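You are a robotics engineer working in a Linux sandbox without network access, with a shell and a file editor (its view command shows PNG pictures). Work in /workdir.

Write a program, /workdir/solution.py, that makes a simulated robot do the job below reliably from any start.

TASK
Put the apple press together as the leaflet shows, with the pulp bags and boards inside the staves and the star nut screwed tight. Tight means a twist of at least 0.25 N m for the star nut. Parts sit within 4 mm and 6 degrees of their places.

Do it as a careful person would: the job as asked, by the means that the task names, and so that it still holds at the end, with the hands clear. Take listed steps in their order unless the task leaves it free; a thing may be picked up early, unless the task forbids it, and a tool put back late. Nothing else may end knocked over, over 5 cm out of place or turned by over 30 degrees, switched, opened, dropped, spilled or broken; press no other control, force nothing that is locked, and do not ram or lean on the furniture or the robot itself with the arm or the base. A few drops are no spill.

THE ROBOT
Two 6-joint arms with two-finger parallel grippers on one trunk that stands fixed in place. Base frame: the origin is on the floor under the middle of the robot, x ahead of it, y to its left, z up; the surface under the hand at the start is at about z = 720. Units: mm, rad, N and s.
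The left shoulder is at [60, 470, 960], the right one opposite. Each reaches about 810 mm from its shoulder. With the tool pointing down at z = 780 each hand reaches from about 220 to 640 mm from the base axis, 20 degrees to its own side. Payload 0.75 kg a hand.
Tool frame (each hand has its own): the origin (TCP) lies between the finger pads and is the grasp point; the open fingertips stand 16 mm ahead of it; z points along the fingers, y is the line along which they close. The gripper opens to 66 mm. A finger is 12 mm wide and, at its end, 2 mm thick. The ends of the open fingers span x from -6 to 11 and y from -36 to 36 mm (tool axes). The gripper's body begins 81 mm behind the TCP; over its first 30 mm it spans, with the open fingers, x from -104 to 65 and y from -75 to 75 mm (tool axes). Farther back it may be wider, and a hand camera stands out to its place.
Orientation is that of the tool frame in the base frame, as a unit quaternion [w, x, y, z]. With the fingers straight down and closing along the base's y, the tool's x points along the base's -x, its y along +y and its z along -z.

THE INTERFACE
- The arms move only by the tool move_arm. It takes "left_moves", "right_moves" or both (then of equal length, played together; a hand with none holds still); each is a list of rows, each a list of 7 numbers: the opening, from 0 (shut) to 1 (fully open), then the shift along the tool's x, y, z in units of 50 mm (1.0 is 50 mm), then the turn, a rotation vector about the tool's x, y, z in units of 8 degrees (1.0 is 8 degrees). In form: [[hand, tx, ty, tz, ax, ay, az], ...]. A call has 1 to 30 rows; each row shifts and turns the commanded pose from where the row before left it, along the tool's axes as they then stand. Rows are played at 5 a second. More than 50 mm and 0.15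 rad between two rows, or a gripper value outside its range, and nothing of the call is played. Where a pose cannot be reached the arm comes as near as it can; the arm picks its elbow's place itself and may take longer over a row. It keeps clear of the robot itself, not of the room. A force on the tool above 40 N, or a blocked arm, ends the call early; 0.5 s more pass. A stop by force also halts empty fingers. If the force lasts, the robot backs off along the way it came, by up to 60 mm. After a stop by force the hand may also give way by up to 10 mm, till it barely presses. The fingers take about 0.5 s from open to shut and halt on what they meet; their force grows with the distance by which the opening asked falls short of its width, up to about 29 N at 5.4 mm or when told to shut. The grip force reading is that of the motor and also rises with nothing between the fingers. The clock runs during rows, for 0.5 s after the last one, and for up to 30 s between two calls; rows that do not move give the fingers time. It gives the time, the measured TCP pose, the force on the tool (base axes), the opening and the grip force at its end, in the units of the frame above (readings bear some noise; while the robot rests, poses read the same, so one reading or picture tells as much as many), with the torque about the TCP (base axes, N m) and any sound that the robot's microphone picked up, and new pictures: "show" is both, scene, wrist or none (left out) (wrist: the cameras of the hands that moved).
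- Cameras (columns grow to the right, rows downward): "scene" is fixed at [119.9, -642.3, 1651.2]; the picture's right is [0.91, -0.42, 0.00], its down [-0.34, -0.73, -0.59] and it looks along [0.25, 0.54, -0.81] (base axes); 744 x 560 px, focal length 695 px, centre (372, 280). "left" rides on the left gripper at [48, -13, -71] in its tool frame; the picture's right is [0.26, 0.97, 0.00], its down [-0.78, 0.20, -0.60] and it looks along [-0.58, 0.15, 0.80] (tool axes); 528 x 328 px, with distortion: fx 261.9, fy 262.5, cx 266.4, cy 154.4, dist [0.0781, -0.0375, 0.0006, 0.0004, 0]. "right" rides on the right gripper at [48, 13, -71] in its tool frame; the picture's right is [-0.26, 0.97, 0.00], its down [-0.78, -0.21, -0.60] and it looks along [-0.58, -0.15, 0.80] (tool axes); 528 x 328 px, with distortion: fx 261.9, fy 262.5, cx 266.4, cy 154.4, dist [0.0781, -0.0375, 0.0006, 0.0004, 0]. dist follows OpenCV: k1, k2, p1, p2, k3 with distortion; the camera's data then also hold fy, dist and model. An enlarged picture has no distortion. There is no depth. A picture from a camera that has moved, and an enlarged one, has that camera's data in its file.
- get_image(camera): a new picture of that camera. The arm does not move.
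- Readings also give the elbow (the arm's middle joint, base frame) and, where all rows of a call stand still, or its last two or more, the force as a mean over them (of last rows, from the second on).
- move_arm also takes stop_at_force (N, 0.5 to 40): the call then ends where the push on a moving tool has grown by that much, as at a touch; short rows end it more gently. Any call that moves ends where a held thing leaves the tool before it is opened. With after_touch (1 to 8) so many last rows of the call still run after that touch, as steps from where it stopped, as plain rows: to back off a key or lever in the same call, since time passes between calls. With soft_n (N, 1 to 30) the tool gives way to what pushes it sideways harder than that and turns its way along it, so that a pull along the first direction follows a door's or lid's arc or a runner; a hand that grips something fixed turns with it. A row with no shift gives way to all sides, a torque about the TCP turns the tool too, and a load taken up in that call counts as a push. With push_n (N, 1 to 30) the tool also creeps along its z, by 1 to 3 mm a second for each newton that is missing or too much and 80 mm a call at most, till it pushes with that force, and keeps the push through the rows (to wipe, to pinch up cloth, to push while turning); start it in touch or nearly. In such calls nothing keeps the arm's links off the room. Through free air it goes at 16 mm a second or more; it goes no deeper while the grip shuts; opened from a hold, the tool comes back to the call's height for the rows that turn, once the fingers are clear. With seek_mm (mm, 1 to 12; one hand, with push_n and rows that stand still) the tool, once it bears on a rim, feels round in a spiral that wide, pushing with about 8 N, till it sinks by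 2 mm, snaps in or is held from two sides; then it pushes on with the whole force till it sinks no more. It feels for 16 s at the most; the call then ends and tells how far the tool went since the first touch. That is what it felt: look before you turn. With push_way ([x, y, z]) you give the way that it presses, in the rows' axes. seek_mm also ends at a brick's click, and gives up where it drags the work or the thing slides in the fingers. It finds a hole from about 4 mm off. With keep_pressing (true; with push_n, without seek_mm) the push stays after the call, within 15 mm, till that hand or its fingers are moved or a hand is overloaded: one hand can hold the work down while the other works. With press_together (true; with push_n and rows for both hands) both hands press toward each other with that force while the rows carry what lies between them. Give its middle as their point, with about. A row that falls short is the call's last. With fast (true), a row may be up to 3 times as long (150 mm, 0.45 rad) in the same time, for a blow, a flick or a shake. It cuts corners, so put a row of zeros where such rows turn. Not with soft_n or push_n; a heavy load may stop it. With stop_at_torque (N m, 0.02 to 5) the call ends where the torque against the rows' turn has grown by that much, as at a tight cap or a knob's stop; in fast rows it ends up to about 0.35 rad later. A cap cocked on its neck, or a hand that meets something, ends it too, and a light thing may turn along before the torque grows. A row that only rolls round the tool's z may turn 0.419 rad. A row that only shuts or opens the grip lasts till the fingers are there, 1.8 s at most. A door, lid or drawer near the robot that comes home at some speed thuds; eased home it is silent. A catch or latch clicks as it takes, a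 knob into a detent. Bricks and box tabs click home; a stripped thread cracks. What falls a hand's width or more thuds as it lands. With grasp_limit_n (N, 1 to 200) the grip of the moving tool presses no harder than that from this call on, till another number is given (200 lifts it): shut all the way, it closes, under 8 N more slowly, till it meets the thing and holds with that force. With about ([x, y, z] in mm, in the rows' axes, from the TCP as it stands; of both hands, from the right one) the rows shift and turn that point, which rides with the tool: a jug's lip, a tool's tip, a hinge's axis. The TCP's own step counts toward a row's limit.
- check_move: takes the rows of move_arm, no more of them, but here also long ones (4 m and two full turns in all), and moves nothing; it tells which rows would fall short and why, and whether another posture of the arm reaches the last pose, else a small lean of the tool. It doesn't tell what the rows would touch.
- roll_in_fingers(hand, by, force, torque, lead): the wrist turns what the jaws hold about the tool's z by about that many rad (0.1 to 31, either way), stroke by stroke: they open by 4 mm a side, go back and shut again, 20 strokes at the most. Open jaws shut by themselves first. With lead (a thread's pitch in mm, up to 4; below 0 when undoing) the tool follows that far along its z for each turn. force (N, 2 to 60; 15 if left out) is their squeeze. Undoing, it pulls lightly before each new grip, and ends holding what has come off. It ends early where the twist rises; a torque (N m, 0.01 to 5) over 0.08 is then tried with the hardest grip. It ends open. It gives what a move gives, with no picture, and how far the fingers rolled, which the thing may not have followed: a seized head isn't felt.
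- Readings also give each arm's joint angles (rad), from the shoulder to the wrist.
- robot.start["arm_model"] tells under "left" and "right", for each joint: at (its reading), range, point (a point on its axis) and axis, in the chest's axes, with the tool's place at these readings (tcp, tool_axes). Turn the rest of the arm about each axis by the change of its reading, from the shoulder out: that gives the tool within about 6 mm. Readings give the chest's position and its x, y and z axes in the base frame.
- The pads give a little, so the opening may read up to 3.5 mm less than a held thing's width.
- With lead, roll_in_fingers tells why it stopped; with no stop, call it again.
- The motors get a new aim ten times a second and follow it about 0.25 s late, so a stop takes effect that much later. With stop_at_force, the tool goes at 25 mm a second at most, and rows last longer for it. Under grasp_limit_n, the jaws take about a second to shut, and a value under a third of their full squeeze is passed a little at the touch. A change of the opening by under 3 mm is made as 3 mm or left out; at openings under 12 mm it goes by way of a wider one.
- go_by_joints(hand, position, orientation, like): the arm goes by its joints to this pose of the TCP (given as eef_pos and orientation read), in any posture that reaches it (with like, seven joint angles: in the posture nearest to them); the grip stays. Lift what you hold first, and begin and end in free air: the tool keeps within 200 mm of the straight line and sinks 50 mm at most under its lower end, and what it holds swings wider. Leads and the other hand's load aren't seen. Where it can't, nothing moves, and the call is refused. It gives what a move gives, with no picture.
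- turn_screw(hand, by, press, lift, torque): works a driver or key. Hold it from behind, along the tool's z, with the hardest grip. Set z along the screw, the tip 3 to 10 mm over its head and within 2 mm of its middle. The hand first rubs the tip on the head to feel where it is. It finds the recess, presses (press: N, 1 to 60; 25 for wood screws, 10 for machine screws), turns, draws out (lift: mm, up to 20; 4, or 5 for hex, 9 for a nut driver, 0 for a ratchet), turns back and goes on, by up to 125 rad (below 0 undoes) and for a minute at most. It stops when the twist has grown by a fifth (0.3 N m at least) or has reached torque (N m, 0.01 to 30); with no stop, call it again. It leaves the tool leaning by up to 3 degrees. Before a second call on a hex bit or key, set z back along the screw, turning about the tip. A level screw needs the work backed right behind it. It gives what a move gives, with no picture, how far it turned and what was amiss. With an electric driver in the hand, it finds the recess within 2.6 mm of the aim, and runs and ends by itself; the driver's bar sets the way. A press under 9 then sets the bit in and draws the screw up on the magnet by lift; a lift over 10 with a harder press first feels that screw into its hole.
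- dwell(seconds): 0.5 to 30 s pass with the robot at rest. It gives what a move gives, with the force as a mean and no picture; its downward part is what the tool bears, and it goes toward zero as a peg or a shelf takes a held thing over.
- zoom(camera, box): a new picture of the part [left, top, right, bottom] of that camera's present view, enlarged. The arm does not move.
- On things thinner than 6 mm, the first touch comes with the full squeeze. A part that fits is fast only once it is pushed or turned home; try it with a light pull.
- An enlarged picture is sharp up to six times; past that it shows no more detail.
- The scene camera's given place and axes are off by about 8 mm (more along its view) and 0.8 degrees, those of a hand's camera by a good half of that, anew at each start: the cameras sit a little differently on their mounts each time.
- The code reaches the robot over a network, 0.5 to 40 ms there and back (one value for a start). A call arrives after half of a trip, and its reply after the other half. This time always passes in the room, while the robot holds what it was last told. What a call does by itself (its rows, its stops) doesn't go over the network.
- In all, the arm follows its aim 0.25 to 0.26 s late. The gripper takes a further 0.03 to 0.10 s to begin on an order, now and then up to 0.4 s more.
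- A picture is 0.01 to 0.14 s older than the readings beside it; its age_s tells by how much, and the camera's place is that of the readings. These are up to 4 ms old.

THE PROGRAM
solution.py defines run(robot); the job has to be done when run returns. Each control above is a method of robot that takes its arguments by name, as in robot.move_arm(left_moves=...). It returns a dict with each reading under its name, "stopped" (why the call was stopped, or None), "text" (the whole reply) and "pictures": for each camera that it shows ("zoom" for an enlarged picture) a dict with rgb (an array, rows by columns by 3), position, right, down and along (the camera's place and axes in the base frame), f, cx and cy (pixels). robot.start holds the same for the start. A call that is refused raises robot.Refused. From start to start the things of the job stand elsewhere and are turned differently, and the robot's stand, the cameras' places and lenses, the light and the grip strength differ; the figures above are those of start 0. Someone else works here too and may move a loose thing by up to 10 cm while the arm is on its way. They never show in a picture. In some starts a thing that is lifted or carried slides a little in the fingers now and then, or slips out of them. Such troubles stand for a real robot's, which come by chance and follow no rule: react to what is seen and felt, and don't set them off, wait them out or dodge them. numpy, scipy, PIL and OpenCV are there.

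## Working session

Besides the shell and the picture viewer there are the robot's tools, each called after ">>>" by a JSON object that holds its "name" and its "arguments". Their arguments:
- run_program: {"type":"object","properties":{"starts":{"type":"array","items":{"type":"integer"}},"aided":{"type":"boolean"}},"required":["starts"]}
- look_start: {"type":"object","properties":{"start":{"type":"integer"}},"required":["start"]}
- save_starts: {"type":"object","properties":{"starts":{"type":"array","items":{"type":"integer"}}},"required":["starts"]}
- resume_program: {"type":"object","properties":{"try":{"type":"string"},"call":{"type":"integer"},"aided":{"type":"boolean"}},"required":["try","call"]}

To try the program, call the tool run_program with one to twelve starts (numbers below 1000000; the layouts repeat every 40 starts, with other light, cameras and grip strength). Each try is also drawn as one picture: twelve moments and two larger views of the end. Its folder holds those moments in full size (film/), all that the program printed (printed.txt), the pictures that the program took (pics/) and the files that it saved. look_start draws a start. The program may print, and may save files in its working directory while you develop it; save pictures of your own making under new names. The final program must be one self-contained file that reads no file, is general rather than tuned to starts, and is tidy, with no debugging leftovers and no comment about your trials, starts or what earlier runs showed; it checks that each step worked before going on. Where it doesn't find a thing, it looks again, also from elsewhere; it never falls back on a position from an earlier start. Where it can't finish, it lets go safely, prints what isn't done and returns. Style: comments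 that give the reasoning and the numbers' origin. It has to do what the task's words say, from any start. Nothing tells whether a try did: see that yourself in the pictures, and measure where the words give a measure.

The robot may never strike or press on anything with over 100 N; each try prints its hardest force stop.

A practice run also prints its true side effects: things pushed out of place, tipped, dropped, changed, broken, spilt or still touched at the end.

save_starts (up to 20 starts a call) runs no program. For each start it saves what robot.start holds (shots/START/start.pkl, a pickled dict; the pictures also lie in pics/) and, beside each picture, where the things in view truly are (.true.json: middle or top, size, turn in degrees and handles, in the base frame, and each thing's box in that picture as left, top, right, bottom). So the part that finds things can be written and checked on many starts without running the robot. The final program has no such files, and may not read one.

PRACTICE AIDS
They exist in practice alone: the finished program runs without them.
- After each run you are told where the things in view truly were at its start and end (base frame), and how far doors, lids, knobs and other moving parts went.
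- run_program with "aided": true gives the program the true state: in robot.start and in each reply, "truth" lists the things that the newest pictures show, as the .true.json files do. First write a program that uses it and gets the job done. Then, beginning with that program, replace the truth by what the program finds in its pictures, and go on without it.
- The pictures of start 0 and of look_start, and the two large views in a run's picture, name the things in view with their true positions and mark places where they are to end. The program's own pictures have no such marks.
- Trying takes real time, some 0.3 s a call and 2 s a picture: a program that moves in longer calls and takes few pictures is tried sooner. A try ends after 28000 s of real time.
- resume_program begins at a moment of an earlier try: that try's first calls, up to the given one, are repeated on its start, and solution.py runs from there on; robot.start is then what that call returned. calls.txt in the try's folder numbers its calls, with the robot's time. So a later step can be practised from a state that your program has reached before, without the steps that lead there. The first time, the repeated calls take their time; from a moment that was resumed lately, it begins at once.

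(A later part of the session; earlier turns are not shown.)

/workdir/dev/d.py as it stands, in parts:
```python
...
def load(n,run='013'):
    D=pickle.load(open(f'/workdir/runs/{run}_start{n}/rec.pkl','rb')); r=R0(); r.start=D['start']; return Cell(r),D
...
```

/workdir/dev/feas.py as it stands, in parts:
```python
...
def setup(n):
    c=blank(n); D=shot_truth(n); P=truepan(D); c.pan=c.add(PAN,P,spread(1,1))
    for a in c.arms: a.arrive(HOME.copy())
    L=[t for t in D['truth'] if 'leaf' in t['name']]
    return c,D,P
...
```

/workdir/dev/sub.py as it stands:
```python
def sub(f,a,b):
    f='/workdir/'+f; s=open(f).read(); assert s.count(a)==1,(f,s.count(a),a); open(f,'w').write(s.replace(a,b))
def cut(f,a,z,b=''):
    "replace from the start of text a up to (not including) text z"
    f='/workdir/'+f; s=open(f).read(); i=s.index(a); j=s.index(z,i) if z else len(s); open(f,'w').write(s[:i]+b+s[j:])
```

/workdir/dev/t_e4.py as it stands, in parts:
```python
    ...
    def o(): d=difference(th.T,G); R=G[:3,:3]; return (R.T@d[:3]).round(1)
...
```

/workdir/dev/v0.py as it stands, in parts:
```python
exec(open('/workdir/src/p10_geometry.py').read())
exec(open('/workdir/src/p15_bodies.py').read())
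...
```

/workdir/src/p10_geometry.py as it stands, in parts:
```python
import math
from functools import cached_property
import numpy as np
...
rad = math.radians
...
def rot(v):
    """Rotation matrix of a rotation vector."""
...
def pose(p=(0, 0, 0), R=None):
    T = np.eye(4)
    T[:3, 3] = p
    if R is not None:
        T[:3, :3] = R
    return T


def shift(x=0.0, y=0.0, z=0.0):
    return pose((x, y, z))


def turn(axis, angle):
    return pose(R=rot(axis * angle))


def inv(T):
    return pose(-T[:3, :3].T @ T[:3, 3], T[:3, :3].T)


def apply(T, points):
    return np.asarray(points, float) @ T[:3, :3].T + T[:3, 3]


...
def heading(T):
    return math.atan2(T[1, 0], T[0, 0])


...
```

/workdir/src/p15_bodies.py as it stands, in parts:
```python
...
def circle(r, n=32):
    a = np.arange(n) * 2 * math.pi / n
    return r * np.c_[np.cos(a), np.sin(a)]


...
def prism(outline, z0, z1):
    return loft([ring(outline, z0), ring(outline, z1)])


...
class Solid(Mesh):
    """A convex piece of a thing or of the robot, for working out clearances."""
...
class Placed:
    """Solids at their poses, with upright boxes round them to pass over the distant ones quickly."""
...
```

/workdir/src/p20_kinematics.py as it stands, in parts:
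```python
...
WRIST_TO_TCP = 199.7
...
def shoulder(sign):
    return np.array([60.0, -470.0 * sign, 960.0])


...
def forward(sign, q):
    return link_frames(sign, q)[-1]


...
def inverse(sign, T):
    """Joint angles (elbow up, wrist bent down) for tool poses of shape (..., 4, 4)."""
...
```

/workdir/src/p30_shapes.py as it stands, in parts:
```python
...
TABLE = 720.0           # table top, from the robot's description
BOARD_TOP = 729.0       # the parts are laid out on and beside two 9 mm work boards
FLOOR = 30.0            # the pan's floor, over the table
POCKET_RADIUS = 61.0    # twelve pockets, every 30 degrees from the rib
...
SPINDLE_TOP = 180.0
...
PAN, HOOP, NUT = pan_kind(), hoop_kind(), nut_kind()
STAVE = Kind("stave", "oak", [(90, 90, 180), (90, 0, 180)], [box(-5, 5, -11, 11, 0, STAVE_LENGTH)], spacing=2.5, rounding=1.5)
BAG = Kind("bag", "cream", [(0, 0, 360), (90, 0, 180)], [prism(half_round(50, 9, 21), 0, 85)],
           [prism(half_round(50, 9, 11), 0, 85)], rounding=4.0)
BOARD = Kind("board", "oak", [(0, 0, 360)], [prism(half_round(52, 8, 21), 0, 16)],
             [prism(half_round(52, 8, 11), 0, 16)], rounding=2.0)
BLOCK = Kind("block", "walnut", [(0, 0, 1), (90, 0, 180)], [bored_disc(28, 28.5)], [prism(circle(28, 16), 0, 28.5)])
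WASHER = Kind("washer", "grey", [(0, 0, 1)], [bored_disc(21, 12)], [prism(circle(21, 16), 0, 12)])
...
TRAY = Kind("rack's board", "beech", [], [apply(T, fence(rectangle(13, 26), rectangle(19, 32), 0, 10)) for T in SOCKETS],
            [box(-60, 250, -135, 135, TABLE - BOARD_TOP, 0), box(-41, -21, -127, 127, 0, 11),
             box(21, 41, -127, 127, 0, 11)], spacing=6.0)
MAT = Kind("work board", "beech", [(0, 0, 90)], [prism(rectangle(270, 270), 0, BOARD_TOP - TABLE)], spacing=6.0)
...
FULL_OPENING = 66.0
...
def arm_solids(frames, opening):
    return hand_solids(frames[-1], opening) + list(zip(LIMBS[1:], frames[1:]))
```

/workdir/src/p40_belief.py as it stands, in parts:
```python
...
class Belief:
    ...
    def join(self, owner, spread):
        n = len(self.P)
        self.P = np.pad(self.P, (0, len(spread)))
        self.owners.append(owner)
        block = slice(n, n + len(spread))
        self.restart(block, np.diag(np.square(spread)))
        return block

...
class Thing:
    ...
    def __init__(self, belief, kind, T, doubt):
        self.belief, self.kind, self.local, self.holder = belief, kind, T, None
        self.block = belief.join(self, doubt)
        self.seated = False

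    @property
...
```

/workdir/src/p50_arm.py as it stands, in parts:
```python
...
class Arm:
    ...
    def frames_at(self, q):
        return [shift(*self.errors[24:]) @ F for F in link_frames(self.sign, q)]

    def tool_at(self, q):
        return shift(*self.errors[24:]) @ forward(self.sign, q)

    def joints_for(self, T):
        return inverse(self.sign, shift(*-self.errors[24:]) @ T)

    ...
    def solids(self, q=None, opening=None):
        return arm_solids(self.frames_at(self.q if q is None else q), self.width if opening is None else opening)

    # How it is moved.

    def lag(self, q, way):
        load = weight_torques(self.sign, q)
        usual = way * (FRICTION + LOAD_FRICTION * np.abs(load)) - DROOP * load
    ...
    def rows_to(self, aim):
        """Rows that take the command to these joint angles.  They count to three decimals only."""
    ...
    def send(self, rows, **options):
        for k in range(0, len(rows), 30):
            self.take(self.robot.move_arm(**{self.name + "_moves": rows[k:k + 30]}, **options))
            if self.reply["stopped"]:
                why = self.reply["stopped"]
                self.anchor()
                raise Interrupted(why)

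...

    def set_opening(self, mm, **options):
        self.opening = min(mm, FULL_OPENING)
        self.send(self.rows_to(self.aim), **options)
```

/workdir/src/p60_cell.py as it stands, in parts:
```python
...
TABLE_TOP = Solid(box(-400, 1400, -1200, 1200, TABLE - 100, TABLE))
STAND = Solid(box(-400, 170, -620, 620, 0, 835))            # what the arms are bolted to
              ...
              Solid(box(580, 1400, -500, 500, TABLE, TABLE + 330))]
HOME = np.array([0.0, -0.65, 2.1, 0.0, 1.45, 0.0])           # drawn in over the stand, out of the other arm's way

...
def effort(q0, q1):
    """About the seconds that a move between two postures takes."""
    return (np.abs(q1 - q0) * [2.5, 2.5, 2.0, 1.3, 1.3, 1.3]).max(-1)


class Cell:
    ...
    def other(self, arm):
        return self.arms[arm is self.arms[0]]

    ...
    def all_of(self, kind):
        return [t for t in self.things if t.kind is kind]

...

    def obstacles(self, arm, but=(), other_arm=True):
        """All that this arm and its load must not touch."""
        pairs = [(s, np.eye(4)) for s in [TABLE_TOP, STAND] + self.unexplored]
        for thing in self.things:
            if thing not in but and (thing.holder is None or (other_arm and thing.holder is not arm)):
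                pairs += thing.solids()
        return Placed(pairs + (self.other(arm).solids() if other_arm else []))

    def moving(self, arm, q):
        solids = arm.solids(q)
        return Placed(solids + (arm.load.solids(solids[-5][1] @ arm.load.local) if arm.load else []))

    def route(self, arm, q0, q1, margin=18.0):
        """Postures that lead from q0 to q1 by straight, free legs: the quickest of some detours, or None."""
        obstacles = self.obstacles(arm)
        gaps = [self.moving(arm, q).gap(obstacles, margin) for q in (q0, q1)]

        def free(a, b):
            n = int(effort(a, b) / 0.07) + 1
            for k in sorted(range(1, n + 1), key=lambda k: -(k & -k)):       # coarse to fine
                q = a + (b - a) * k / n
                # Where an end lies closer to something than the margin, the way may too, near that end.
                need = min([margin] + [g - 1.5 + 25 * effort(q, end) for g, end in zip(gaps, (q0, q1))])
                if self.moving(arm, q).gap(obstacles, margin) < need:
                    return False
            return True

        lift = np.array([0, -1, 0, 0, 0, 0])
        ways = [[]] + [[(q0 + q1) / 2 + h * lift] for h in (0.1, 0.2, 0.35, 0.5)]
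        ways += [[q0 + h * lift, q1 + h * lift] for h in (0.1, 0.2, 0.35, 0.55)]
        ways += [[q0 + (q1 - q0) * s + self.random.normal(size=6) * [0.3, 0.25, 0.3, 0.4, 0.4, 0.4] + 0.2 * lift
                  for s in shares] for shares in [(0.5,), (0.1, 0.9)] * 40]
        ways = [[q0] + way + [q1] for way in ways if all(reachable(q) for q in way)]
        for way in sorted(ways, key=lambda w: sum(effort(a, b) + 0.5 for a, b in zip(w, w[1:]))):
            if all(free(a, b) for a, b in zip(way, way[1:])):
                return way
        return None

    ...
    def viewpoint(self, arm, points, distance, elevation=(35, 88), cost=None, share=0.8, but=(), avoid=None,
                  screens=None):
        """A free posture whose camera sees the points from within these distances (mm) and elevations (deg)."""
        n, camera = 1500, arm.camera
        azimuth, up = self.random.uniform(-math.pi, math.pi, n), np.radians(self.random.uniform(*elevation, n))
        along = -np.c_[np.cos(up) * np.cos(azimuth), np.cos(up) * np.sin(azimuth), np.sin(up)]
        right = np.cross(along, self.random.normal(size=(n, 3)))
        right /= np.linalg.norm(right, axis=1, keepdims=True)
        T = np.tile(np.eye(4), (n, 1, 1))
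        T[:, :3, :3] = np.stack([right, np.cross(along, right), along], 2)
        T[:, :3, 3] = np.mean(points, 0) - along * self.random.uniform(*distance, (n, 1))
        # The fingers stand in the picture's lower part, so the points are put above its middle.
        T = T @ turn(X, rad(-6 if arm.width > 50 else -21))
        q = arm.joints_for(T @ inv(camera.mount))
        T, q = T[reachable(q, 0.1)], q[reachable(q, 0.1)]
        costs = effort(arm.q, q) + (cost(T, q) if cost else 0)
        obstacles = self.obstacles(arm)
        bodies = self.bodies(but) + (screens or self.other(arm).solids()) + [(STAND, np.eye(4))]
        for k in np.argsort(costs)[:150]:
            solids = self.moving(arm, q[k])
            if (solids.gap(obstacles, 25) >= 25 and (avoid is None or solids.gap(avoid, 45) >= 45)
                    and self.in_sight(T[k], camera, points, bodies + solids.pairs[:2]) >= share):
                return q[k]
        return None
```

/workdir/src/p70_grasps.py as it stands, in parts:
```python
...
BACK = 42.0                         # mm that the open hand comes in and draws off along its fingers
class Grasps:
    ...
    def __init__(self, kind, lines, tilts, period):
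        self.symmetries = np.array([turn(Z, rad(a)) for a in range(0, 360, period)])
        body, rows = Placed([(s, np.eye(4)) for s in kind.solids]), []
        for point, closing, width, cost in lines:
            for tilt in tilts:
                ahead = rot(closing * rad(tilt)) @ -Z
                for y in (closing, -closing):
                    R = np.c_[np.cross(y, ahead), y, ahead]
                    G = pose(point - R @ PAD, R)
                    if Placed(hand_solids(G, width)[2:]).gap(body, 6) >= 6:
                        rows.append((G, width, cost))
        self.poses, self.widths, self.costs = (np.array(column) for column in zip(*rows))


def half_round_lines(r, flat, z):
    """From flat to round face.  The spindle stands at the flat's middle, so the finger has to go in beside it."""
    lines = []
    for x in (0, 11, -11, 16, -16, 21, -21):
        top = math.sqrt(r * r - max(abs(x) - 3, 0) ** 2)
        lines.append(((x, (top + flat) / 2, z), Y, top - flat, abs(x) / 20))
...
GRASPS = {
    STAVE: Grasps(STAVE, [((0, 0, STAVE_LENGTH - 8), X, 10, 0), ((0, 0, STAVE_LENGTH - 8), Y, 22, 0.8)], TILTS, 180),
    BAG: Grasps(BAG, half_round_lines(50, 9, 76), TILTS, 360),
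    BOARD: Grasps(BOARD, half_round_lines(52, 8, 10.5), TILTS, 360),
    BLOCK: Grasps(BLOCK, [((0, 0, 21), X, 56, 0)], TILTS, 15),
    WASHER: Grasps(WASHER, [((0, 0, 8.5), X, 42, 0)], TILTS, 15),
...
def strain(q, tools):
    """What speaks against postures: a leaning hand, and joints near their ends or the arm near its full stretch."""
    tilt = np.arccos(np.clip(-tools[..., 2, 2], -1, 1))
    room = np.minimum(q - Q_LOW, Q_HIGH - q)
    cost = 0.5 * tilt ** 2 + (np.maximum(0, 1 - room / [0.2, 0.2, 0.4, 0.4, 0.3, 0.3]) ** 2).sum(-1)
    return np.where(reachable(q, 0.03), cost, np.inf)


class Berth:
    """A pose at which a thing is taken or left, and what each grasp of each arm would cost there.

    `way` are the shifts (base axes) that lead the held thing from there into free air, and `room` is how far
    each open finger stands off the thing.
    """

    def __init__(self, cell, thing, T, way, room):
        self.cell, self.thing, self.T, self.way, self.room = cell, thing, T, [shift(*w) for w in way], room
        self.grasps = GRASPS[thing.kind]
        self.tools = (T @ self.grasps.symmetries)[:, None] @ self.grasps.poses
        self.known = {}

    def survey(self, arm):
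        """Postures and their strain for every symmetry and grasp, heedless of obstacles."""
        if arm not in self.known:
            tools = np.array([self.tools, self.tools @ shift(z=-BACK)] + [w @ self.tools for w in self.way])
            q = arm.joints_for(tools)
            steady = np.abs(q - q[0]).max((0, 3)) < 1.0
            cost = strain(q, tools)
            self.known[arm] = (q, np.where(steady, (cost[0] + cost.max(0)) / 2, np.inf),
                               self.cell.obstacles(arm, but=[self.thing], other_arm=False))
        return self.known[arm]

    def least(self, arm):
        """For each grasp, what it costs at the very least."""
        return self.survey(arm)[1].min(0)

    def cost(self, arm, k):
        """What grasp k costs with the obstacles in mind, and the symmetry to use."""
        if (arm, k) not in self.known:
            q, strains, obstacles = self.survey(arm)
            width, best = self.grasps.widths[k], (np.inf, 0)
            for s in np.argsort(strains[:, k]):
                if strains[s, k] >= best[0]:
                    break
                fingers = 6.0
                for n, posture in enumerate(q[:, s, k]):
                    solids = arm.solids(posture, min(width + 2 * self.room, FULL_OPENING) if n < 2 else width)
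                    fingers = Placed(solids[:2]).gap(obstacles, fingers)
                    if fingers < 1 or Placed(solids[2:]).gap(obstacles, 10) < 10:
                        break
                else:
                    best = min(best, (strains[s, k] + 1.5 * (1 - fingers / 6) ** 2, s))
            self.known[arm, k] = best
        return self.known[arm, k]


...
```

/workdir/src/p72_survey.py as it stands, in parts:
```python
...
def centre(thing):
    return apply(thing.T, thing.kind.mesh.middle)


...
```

```bash
cd /workdir && cat > dev/feas2.py <<'EOF'
exec(open('/workdir/dev/feas.py').read().split('if __name__')[0])
# pure reach: least wrist distance from shoulder over tilts, radial closing; and least tilt that is within 598
for n in (0,1,4,6,7,12,18,19):
    c,D,P=setup(n); print(n,P[:2,3].round(),round(math.degrees(heading(P))))
    for a in c.arms:
        row=[]
        for k in range(12):
            T=P@turn(Z,rad(30*k))@shift(61,0,30); ts=np.arange(-90,91,2); d=[]
            for t in ts:
                ah=T[:3,:3]@rot(X*rad(t))@-Z; d.append(max(np.linalg.norm(apply(T,(0,0,112+h))-ah*(WRIST_TO_TCP+10)-shoulder(a.sign)) for h in (0,25)))
            d=np.array(d); ok=np.abs(ts[d<598]); row.append('%3.0f/%2s'%(d.min(),ok.min() if len(ok) else '--'))
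        print('   ',a.name[0],' '.join(row))
EOF
python dev/feas2.py
```

```text
0 [453. -40.] -90
    l 603/-- 706/-- 659/-- 550/40 460/22 435/12 490/ 8 585/ 4 537/ 4 454/10 437/16 499/28
    r 418/ 0 372/ 0 412/ 6 510/18 617/-- 633/-- 528/22 426/ 8 373/ 0 405/ 0 495/ 0 512/ 0
1 [537.   8.] -86
    l 607/-- 713/-- 693/-- 584/58 489/28 453/20 498/16 591/34 571/22 483/16 454/20 506/32
    r 491/20 465/24 519/36 620/-- 726/-- 700/-- 591/64 498/32 464/22 510/20 605/-- 578/32
4 [ 443. -138.] -80
    l 731/-- 778/-- 674/-- 570/56 510/36 528/34 609/-- 657/-- 561/42 508/34 533/44 621/--
    r 309/ 0 311/ 0 392/ 0 500/ 0 584/ 0 507/ 0 399/ 0 314/ 0 306/ 0 380/ 0 466/ 0 386/ 0
6 [525.  55.] 108
    l 492/ 0 579/ 0 493/ 0 422/ 4 425/12 503/26 611/-- 698/-- 613/-- 504/26 426/12 421/ 4
    r 579/58 502/34 497/28 566/38 654/-- 569/38 498/28 501/34 576/56 684/-- 774/-- 687/--
7 [486.  74.] -85
    l 529/22 633/-- 615/-- 507/18 410/ 6 372/ 0 418/ 0 512/ 0 493/ 0 403/ 0 372/ 0 426/ 8
    r 521/26 479/26 518/38 614/-- 722/-- 735/-- 628/-- 528/40 480/28 511/26 600/-- 613/--
12 [ 490. -162.] -88
    l 738/-- 835/-- 754/-- 646/-- 567/58 558/50 622/-- 715/-- 636/-- 563/52 561/54 631/--
    r 335/ 0 329/ 0 404/ 0 511/ 0 603/-- 537/ 2 429/ 0 341/ 0 325/ 0 392/ 0 485/ 0 416/ 0
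18 [546. -35.] -85
    l 653/-- 758/-- 717/-- 608/-- 518/38 490/30 541/32 636/-- 596/60 512/28 492/32 550/46
    r 461/12 446/18 509/30 614/-- 716/-- 664/-- 555/42 466/24 443/14 500/10 596/26 543/10
19 [474. -92.] -89
    l 663/-- 764/-- 702/-- 593/68 508/36 490/28 548/32 644/-- 582/44 503/28 492/32 557/48
    r 381/ 0 352/ 0 409/ 2 512/12 615/-- 593/46 486/10 389/ 0 351/ 0 399/ 0 495/ 0 471/ 0
```

```bash
cd /workdir && cat > /tmp/e.py <<'EOF'
exec(open('/workdir/dev/sub.py').read())
# ---- arm
cut('src/p50_arm.py','    def set_opening',None,'''    def nudge(self, *shifts, **options):
        """Shift the command by each of these from where it is now (base axes).  In touch, its lead is a push."""
        T = forward(self.sign, self.aim)
        self.send([row for s in shifts for row in self.rows_to(inverse(self.sign, pose(s) @ T))], **options)
        self.goal = self.reading

    def set_opening(self, mm, **options):
        self.opening = min(mm, FULL_OPENING)
        self.send(self.rows_to(self.aim), **options)
''')
sub('src/p50_arm.py','''        return arm_solids(self.frames_at(self.q if q is None else q), self.width if opening is None else opening)
''','''        return arm_solids(self.frames_at(self.q if q is None else q), self.width if opening is None else opening)

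    def with_load(self, q):
        """The solids of the arm in the posture q, and of what it holds."""
        return self.solids(q) + (self.load.solids(self.tool_at(q) @ self.load.local) if self.load else [])
''')
# ---- cell
cut('src/p60_cell.py','    def moving(self','    def route(')
sub('src/p60_cell.py','''HOME = np.array''','''# Loose things may be moved unseen, and there is clutter.  None of it is higher than this.
HEADROOM = TABLE + 110
HOME = np.array''')
cut('src/p60_cell.py','        gaps = [self.moving','        lift = np.array','''        ends = [Placed(arm.with_load(q)) for q in (q0, q1)]
        gaps = [end.gap(obstacles, margin) for end in ends]

        def free(a, b):
            n = int(effort(a, b) / 0.07) + 1
            for k in sorted(range(1, n + 1), key=lambda k: -(k & -k)):       # coarse to fine
                q = a + (b - a) * k / n
                solids = Placed(arm.with_load(q))
                # Where an end lies low, or closer to something than the margin, the way may too, near that end.
                height = min(end.low[:, 2].min() - 8 + 0.7 * np.linalg.norm((solids.low - end.low)[0, :2])
                             for end in ends)
                need = min([margin] + [g - 1.5 + 25 * effort(q, end) for g, end in zip(gaps, (q0, q1))])
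                if solids.low[:, 2].min() < min(height, HEADROOM) or solids.gap(obstacles, margin) < need:
                    return False
            return True

''')
sub('src/p60_cell.py','''            solids = self.moving(arm, q[k])
            if (solids.gap(obstacles, 25) >= 25 and (avoid is None or solids.gap(avoid, 45) >= 45)
''','''            solids = Placed(arm.with_load(q[k]))
            if (solids.low[:, 2].min() > HEADROOM and solids.gap(obstacles, 25) >= 25
                    and (avoid is None or solids.gap(avoid, 45) >= 45)
''')
sub('src/p40_belief.py',"        self.seated = False\n","        self.seat = None\n")
# ---- grasps
sub('src/p70_grasps.py','''        self.symmetries = np.array([turn(Z, rad(a)) for a in range(0, 360, period)])
''','''        self.period = rad(period)
        self.symmetries = np.array([turn(Z, rad(a)) for a in range(0, 360, period)])
''')
sub('src/p70_grasps.py','''(np.array(column) for column in zip(*rows))
''','''(np.array(column) for column in zip(*rows))

    def only(self, G, width):
        """The same thing with this one grasp."""
        single = copy.copy(self)
        single.poses, single.widths, single.costs = G[None], np.array([width]), np.zeros(1)
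        return single
''')
sub('src/p10_geometry.py','import math\n','import copy\nimport math\n')
cut('src/p70_grasps.py','class Berth:',None,'''class Berth:
    """A pose at which a thing is taken or left, and what each grasp of each arm would cost there.

    `way` are the shifts (base axes) that lead the held thing from there into free air, `room` is how far each
    open finger stands off the thing, and `toll` is what speaks against the berth itself.
    """

    def __init__(self, cell, thing, T, way, room, toll=0.0, seat=None):
        self.cell, self.thing, self.T, self.room, self.toll, self.seat = cell, thing, T, room, toll, seat
        self.way, self.grasps, self.known = [pose(w) for w in way], GRASPS[thing.kind], {}

    def survey(self, arm, grasps):
        """Postures and their strain for every symmetry and grasp, heedless of obstacles."""
        if (arm, grasps) not in self.known:
            tools = (self.T @ grasps.symmetries)[:, None] @ grasps.poses
            tools = np.array([tools, tools @ shift(z=-BACK)] + [w @ tools for w in self.way])
            q = arm.joints_for(tools)
            steady = np.abs(q - q[0]).max((0, 3)) < 1.0
            cost = strain(q, tools)
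            self.known[arm, grasps] = q, np.where(steady, (cost[0] + cost.max(0)) / 2 + self.toll, np.inf)
        return self.known[arm, grasps]

    @cached_property
    def obstacles(self):
        return self.cell.obstacles(None, but=[self.thing])

    def least(self, arm, grasps):
        """For each grasp, what it costs at the very least."""
        return self.survey(arm, grasps)[1].min(0)

    def cost(self, arm, grasps, k):
        """What grasp k costs with the obstacles in mind, and the symmetry to use."""
        if (arm, grasps, k) not in self.known:
            q, strains = self.survey(arm, grasps)
            width, best = grasps.widths[k], (np.inf, 0)
            for s in np.argsort(strains[:, k]):
                if strains[s, k] >= best[0]:
                    break
                fingers = 6.0
                for n, posture in enumerate(q[:, s, k]):
                    solids = arm.solids(posture, min(width + 2 * self.room, FULL_OPENING) if n < 2 else width)
                    fingers = Placed(solids[:2]).gap(self.obstacles, fingers)
                    if fingers < 1 or Placed(solids[2:]).gap(self.obstacles, 8) < 8:
                        break
                else:
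                    best = min(best, (strains[s, k] + 1.5 * (1 - fingers / 6) ** 2, s))
            self.known[arm, grasps, k] = best
        return self.known[arm, grasps, k]


class Held:
    """Stands in for the first berth of a thing that is in a hand already, or that any grasp would do for."""

    def __init__(self, thing, grasps):
        self.thing, self.grasps = thing, grasps

    def least(self, arm, grasps):
        return np.full(len(grasps.poses), 0 if self.thing.holder in (arm, None) else np.inf)

    def cost(self, arm, grasps, k):
        return 0.0, 0


class Transfer:
    """The cheapest way, if it costs less than `bound`, for an arm to bring a thing from a source to a target."""

    def __init__(self, arms, pairs, bound=np.inf):
        self.cost = np.inf
        options = []
        for source, target in pairs:
            for arm in arms:
                least = source.least(arm, source.grasps) + target.least(arm, source.grasps) + source.grasps.costs
                options += [(least[k], k, arm, source, target) for k in np.flatnonzero(least < bound)]
        for least, k, arm, source, target in sorted(options, key=lambda o: o[0]):
            if least >= self.cost:
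                break
            grasps = source.grasps
            there, end = target.cost(arm, grasps, k)
            here, start = source.cost(arm, grasps, k) if there < np.inf else (0, 0)
            if here + there + grasps.costs[k] < min(self.cost, bound):
                self.cost, self.width = here + there + grasps.costs[k], grasps.widths[k]
                self.arm, self.source, self.target = arm, source, target
                # The tool's pose in the thing's axes, and the thing's pose when it is put down.
                self.grasp = grasps.symmetries[start] @ grasps.poses[k]
                self.goal = target.T @ grasps.symmetries[end] @ inv(grasps.symmetries[start])

    def __bool__(self):
        return bool(self.cost < np.inf)
''')
cut('src/p60_cell.py','    def obstacles(self','    def route(','''    def obstacles(self, arm, but=()):
        """All that this arm and its load must not touch; with no arm, all that is not the robot's or in its hands."""
        pairs = [(s, np.eye(4)) for s in [TABLE_TOP, STAND] + self.unexplored]
        pairs += [s for thing in self.things if thing not in but and thing.holder is None for s in thing.solids()]
        return Placed(pairs + (self.other(arm).with_load(self.other(arm).q) if arm else []))

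''')
EOF
python /tmp/e.py; cat > src/p74_plans.py <<'EOF'


# ------------------------------------------------------------------- plans

class Seat:
    """A part's place in the press, given in the pan's axes.

    The part begins to enter it `mouth` mm higher up and has to be `within` so many mm of its line by then.
    Each of `ways` is (cost, points in the seat's axes from just over the mouth out into free air).
    """

    def __init__(self, kind, local, mouth, within, room, ways):
        self.kind, self.local, self.mouth, self.within, self.room, self.ways = kind, local, mouth, within, room, ways


def on_spindle(kind, z):
    mouth = SPINDLE_TOP - z
    return Seat(kind, shift(z=z), mouth, 0.9, 5, [(0, [(0, 0, mouth + 4.5), (0, 0, mouth + 32)]),
                                                  (0.4, [(0, 0, mouth + 4.5), (0, 0, mouth + 16)])])


# A stave that came straight down could catch on the board, 4 mm beside it.  So it comes in low: from outside
# or, where the arm is too short for that, from the side on which there is no stave yet.
STAVE_WAYS = [(toll + extra, [(0, 0, 23), (2, 0, high - 5), (x, y, high)])
              for high, extra in ((55, 0), (36, 0.3)) for x, y, toll in ((22, 0, 0), (9, 22, 0.2), (9, -22, 0.2))]
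BAG_SEATS = [Seat(BAG, turn(Z, a) @ shift(z=FLOOR), 18.5, 1.3, 3, [(0, [(0, 0, 24), (0, 25, 45)])])
             for a in (0, math.pi)]
BOARD_SEATS = [Seat(BOARD, turn(Z, a) @ shift(z=115), 0, 1.3, 3, [(0, [(0, 0, 6), (0, 25, 25)])])
               for a in (0, math.pi)]
STAVE_SEATS = [Seat(STAVE, turn(Z, rad(30 * k)) @ shift(POCKET_RADIUS, 0, FLOOR), 18.5, 0.9, 3, STAVE_WAYS)
               for k in range(12)]
HOOP_SEAT = Seat(HOOP, shift(z=133), 17, 0.9, 4, [(0, [(0, 0, 22), (0, 0, 68)])])
BLOCK_SEAT, WASHER_SEAT, NUT_SEAT = on_spindle(BLOCK, 131), on_spindle(WASHER, 159.5), on_spindle(NUT, 171.5)
# The leaflet's steps 2 to 9.  Within a step the order is free.
STEPS = [BAG_SEATS, BOARD_SEATS, STAVE_SEATS[:6], STAVE_SEATS[6:], [HOOP_SEAT], [BLOCK_SEAT], [WASHER_SEAT], [NUT_SEAT]]
DETOUR = 2.0        # what it costs to put a thing down on the way and take it anew


class Planner(Survey):
    """Choosing the order of the parts, and for each the arm, the grasp and any stop on the way."""

    def __init__(self, robot):
        super().__init__(robot)
        self.shunned = []       # places that proved not to be bare table

    def loose(self, kind):
        return [t for t in self.all_of(kind) if t.seat is None]

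    def sources(self, things):
        sources = []
        for thing in things:
            if thing.holder:
                sources.append(Held(thing, GRASPS[thing.kind].only(inv(thing.local), thing.holder.width + 1)))
            else:
                # What the other arm might reach as well is left for it.
                toll = 0.0005 * (900 - max(np.linalg.norm(centre(thing) - shoulder(a.sign)) for a in self.arms))
                sources.append(Berth(self, thing, thing.T, [(0, 0, 20), (0, 0, 45)], 6, max(toll, 0)))
        return sources

    def berths(self, seat, thing):
        T = self.pan.T @ seat.local
        berths = [Berth(self, thing, T, np.array(way) @ T[:3, :3].T, seat.room, toll, seat) for toll, way in seat.ways]
        return [b for b in berths if Placed(thing.solids(b.way[-1] @ T)).gap(b.obstacles, 8) >= 8]

    def order(self, seats):
        """The seats in an order in which no part stands in the way of a later one.

        It is found backwards: with all of them filled, the part that is easiest to take out goes in last.
        """
        things, order = list(self.things), []
        parts = {seat: copy.copy(self.probe) for seat in seats}
        for seat, part in parts.items():
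            part.kind, part.local = seat.kind, self.pan.T @ seat.local

        def cost(seat):
            anyhow = Held(parts[seat], GRASPS[seat.kind])
            return Transfer(self.arms, [(anyhow, berth) for berth in self.berths(seat, parts[seat])]).cost

        while parts:
            self.things = things + list(parts.values())
            order.insert(0, min(parts, key=cost))
            del parts[order[0]]
        self.things = things
        return order

    def level_at(self, x, y, radius):
        """The height of the table or work board at a place, or None if there is an edge within the radius."""
        for board in self.all_of(MAT) + self.all_of(TRAY):
            corners, at = board.kind.solids[0].corners[:, :2], apply(inv(board.T), (x, y, TABLE))[:2]
            inside = np.minimum(at - corners.min(0), corners.max(0) - at).min()
            if inside > -radius:
                return BOARD_TOP if inside > radius else None
        return TABLE

    def stations(self, thing):
        """Berths at which a thing can stand upright for a moment, round the pan and clear of everything."""
        mesh, stations = thing.kind.mesh, []
        radius = np.linalg.norm((mesh.corners - mesh.middle)[:, :2], axis=1).max()
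        others = Placed([s for t in self.things if t is not thing and not t.holder
                         for s in t.solids()[t.kind in (MAT, TRAY):]] + [(STAND, np.eye(4))])
        column = Solid(prism(circle(radius, 8), 0, 100))
        turns = np.arange(0, GRASPS[thing.kind].period - 0.01, rad(30))
        for x, y in self.pan.T[:2, 3] + np.mgrid[-140:141:35, -280:281:35].reshape(2, -1).T:
            level = self.level_at(x, y, radius + 6)
            if level and all(math.hypot(x - p[0], y - p[1]) > 45 for p in self.shunned):
                gap = Placed([(column, shift(x, y, level))]).gap(others, 45)
                stations += [Berth(self, thing, shift(x, y, level) @ turn(Z, a) @ shift(*-mesh.middle[:2]),
                                   [(0, 0, 6), (0, 0, 36)], 6, (45 - gap) / 60) for a in turns if gap > 15]
        return stations

    def plan(self, seat, things, detour=DETOUR):
        """The first transfer on the cheapest way of one of these things to a seat."""
        sources = self.sources(things)
        targets = {s: self.berths(seat, s.thing) for s in (sources if seat.kind is not STAVE else sources[:1])}
        best = Transfer(self.arms, [(s, b) for s in sources for b in targets.get(s, targets[sources[0]])])
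        total = best.cost
        if total > detour:
            anyhow = {s: Transfer(self.arms, [(s, Held(s.thing, s.grasps))]).cost for s in sources}
        return best
EOF
```

```text
(no output)
```

```bash
cd /workdir && ls -la src && tail -22 src/p74_plans.py && grep -n "moving(" src/*.py && grep -n "def " src/p50_arm.py | tail -12
```

```text
total 132
drwxr-xr-x 2 agent agent  4096 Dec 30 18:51 .
drwxr-xr-x 8 agent agent  4096 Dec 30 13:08 ..
-rw-r--r-- 1 agent agent  2413 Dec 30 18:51 p10_geometry.py
-rw-r--r-- 1 agent agent  7504 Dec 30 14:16 p15_bodies.py
-rw-r--r-- 1 agent agent  3276 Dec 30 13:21 p20_kinematics.py
-rw-r--r-- 1 agent agent  6269 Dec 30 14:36 p30_shapes.py
-rw-r--r-- 1 agent agent  4961 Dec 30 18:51 p40_belief.py
-rw-r--r-- 1 agent agent 15643 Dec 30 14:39 p45_pictures.py
-rw-r--r-- 1 agent agent  9615 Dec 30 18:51 p50_arm.py
-rw-r--r-- 1 agent agent  8303 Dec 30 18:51 p60_cell.py
-rw-r--r-- 1 agent agent  4385 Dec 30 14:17 p65_search.py
-rw-r--r-- 1 agent agent  7134 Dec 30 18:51 p70_grasps.py
-rw-r--r-- 1 agent agent 17251 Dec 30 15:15 p72_survey.py
-rw-r--r-- 1 agent agent  6327 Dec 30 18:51 p74_plans.py
-rw-r--r-- 1 agent agent  4401 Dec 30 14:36 p75_hands.py
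        radius = np.linalg.norm((mesh.corners - mesh.middle)[:, :2], axis=1).max()
        others = Placed([s for t in self.things if t is not thing and not t.holder
                         for s in t.solids()[t.kind in (MAT, TRAY):]] + [(STAND, np.eye(4))])
        column = Solid(prism(circle(radius, 8), 0, 100))
        turns = np.arange(0, GRASPS[thing.kind].period - 0.01, rad(30))
        for x, y in self.pan.T[:2, 3] + np.mgrid[-140:141:35, -280:281:35].reshape(2, -1).T:
            level = self.level_at(x, y, radius + 6)
            if level and all(math.hypot(x - p[0], y - p[1]) > 45 for p in self.shunned):
                gap = Placed([(column, shift(x, y, level))]).gap(others, 45)
                stations += [Berth(self, thing, shift(x, y, level) @ turn(Z, a) @ shift(*-mesh.middle[:2]),
                                   [(0, 0, 6), (0, 0, 36)], 6, (45 - gap) / 60) for a in turns if gap > 15]
        return stations

    def plan(self, seat, things, detour=DETOUR):
        """The first transfer on the cheapest way of one of these things to a seat."""
        sources = self.sources(things)
        targets = {s: self.berths(seat, s.thing) for s in (sources if seat.kind is not STAVE else sources[:1])}
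        best = Transfer(self.arms, [(s, b) for s in sources for b in targets.get(s, targets[sources[0]])])
        total = best.cost
        if total > detour:
            anyhow = {s: Transfer(self.arms, [(s, Held(s.thing, s.grasps))]).cost for s in sources}
        return best
src/p75_hands.py:40:        avoid = Placed([s for q in postures for s in self.moving(arm, q).pairs])
src/p75_hands.py:43:                and self.moving(other, other.q).gap(avoid, 40) >= 40
src/p75_hands.py:66:        if self.moving(arm, q).gap(Placed(self.other(arm).solids()), 50) < 50:
120:    def take(self, reply):
124:    def anchor(self):
134:    def rows_to(self, aim):
147:    def rows_through(self, path):
157:    def send(self, rows, **options):
165:    def follow(self, path, gain=0.5, **options):
173:    def leg(self, q0, q1, speed=1.0):
180:    def line(self, A, B, speed=1.0):
186:    def glide(self, *poses, speed=0.5, **options):
191:    def home_in(self, T, onward):
201:    def nudge(self, *shifts, **options):
207:    def set_opening(self, mm, **options):
```

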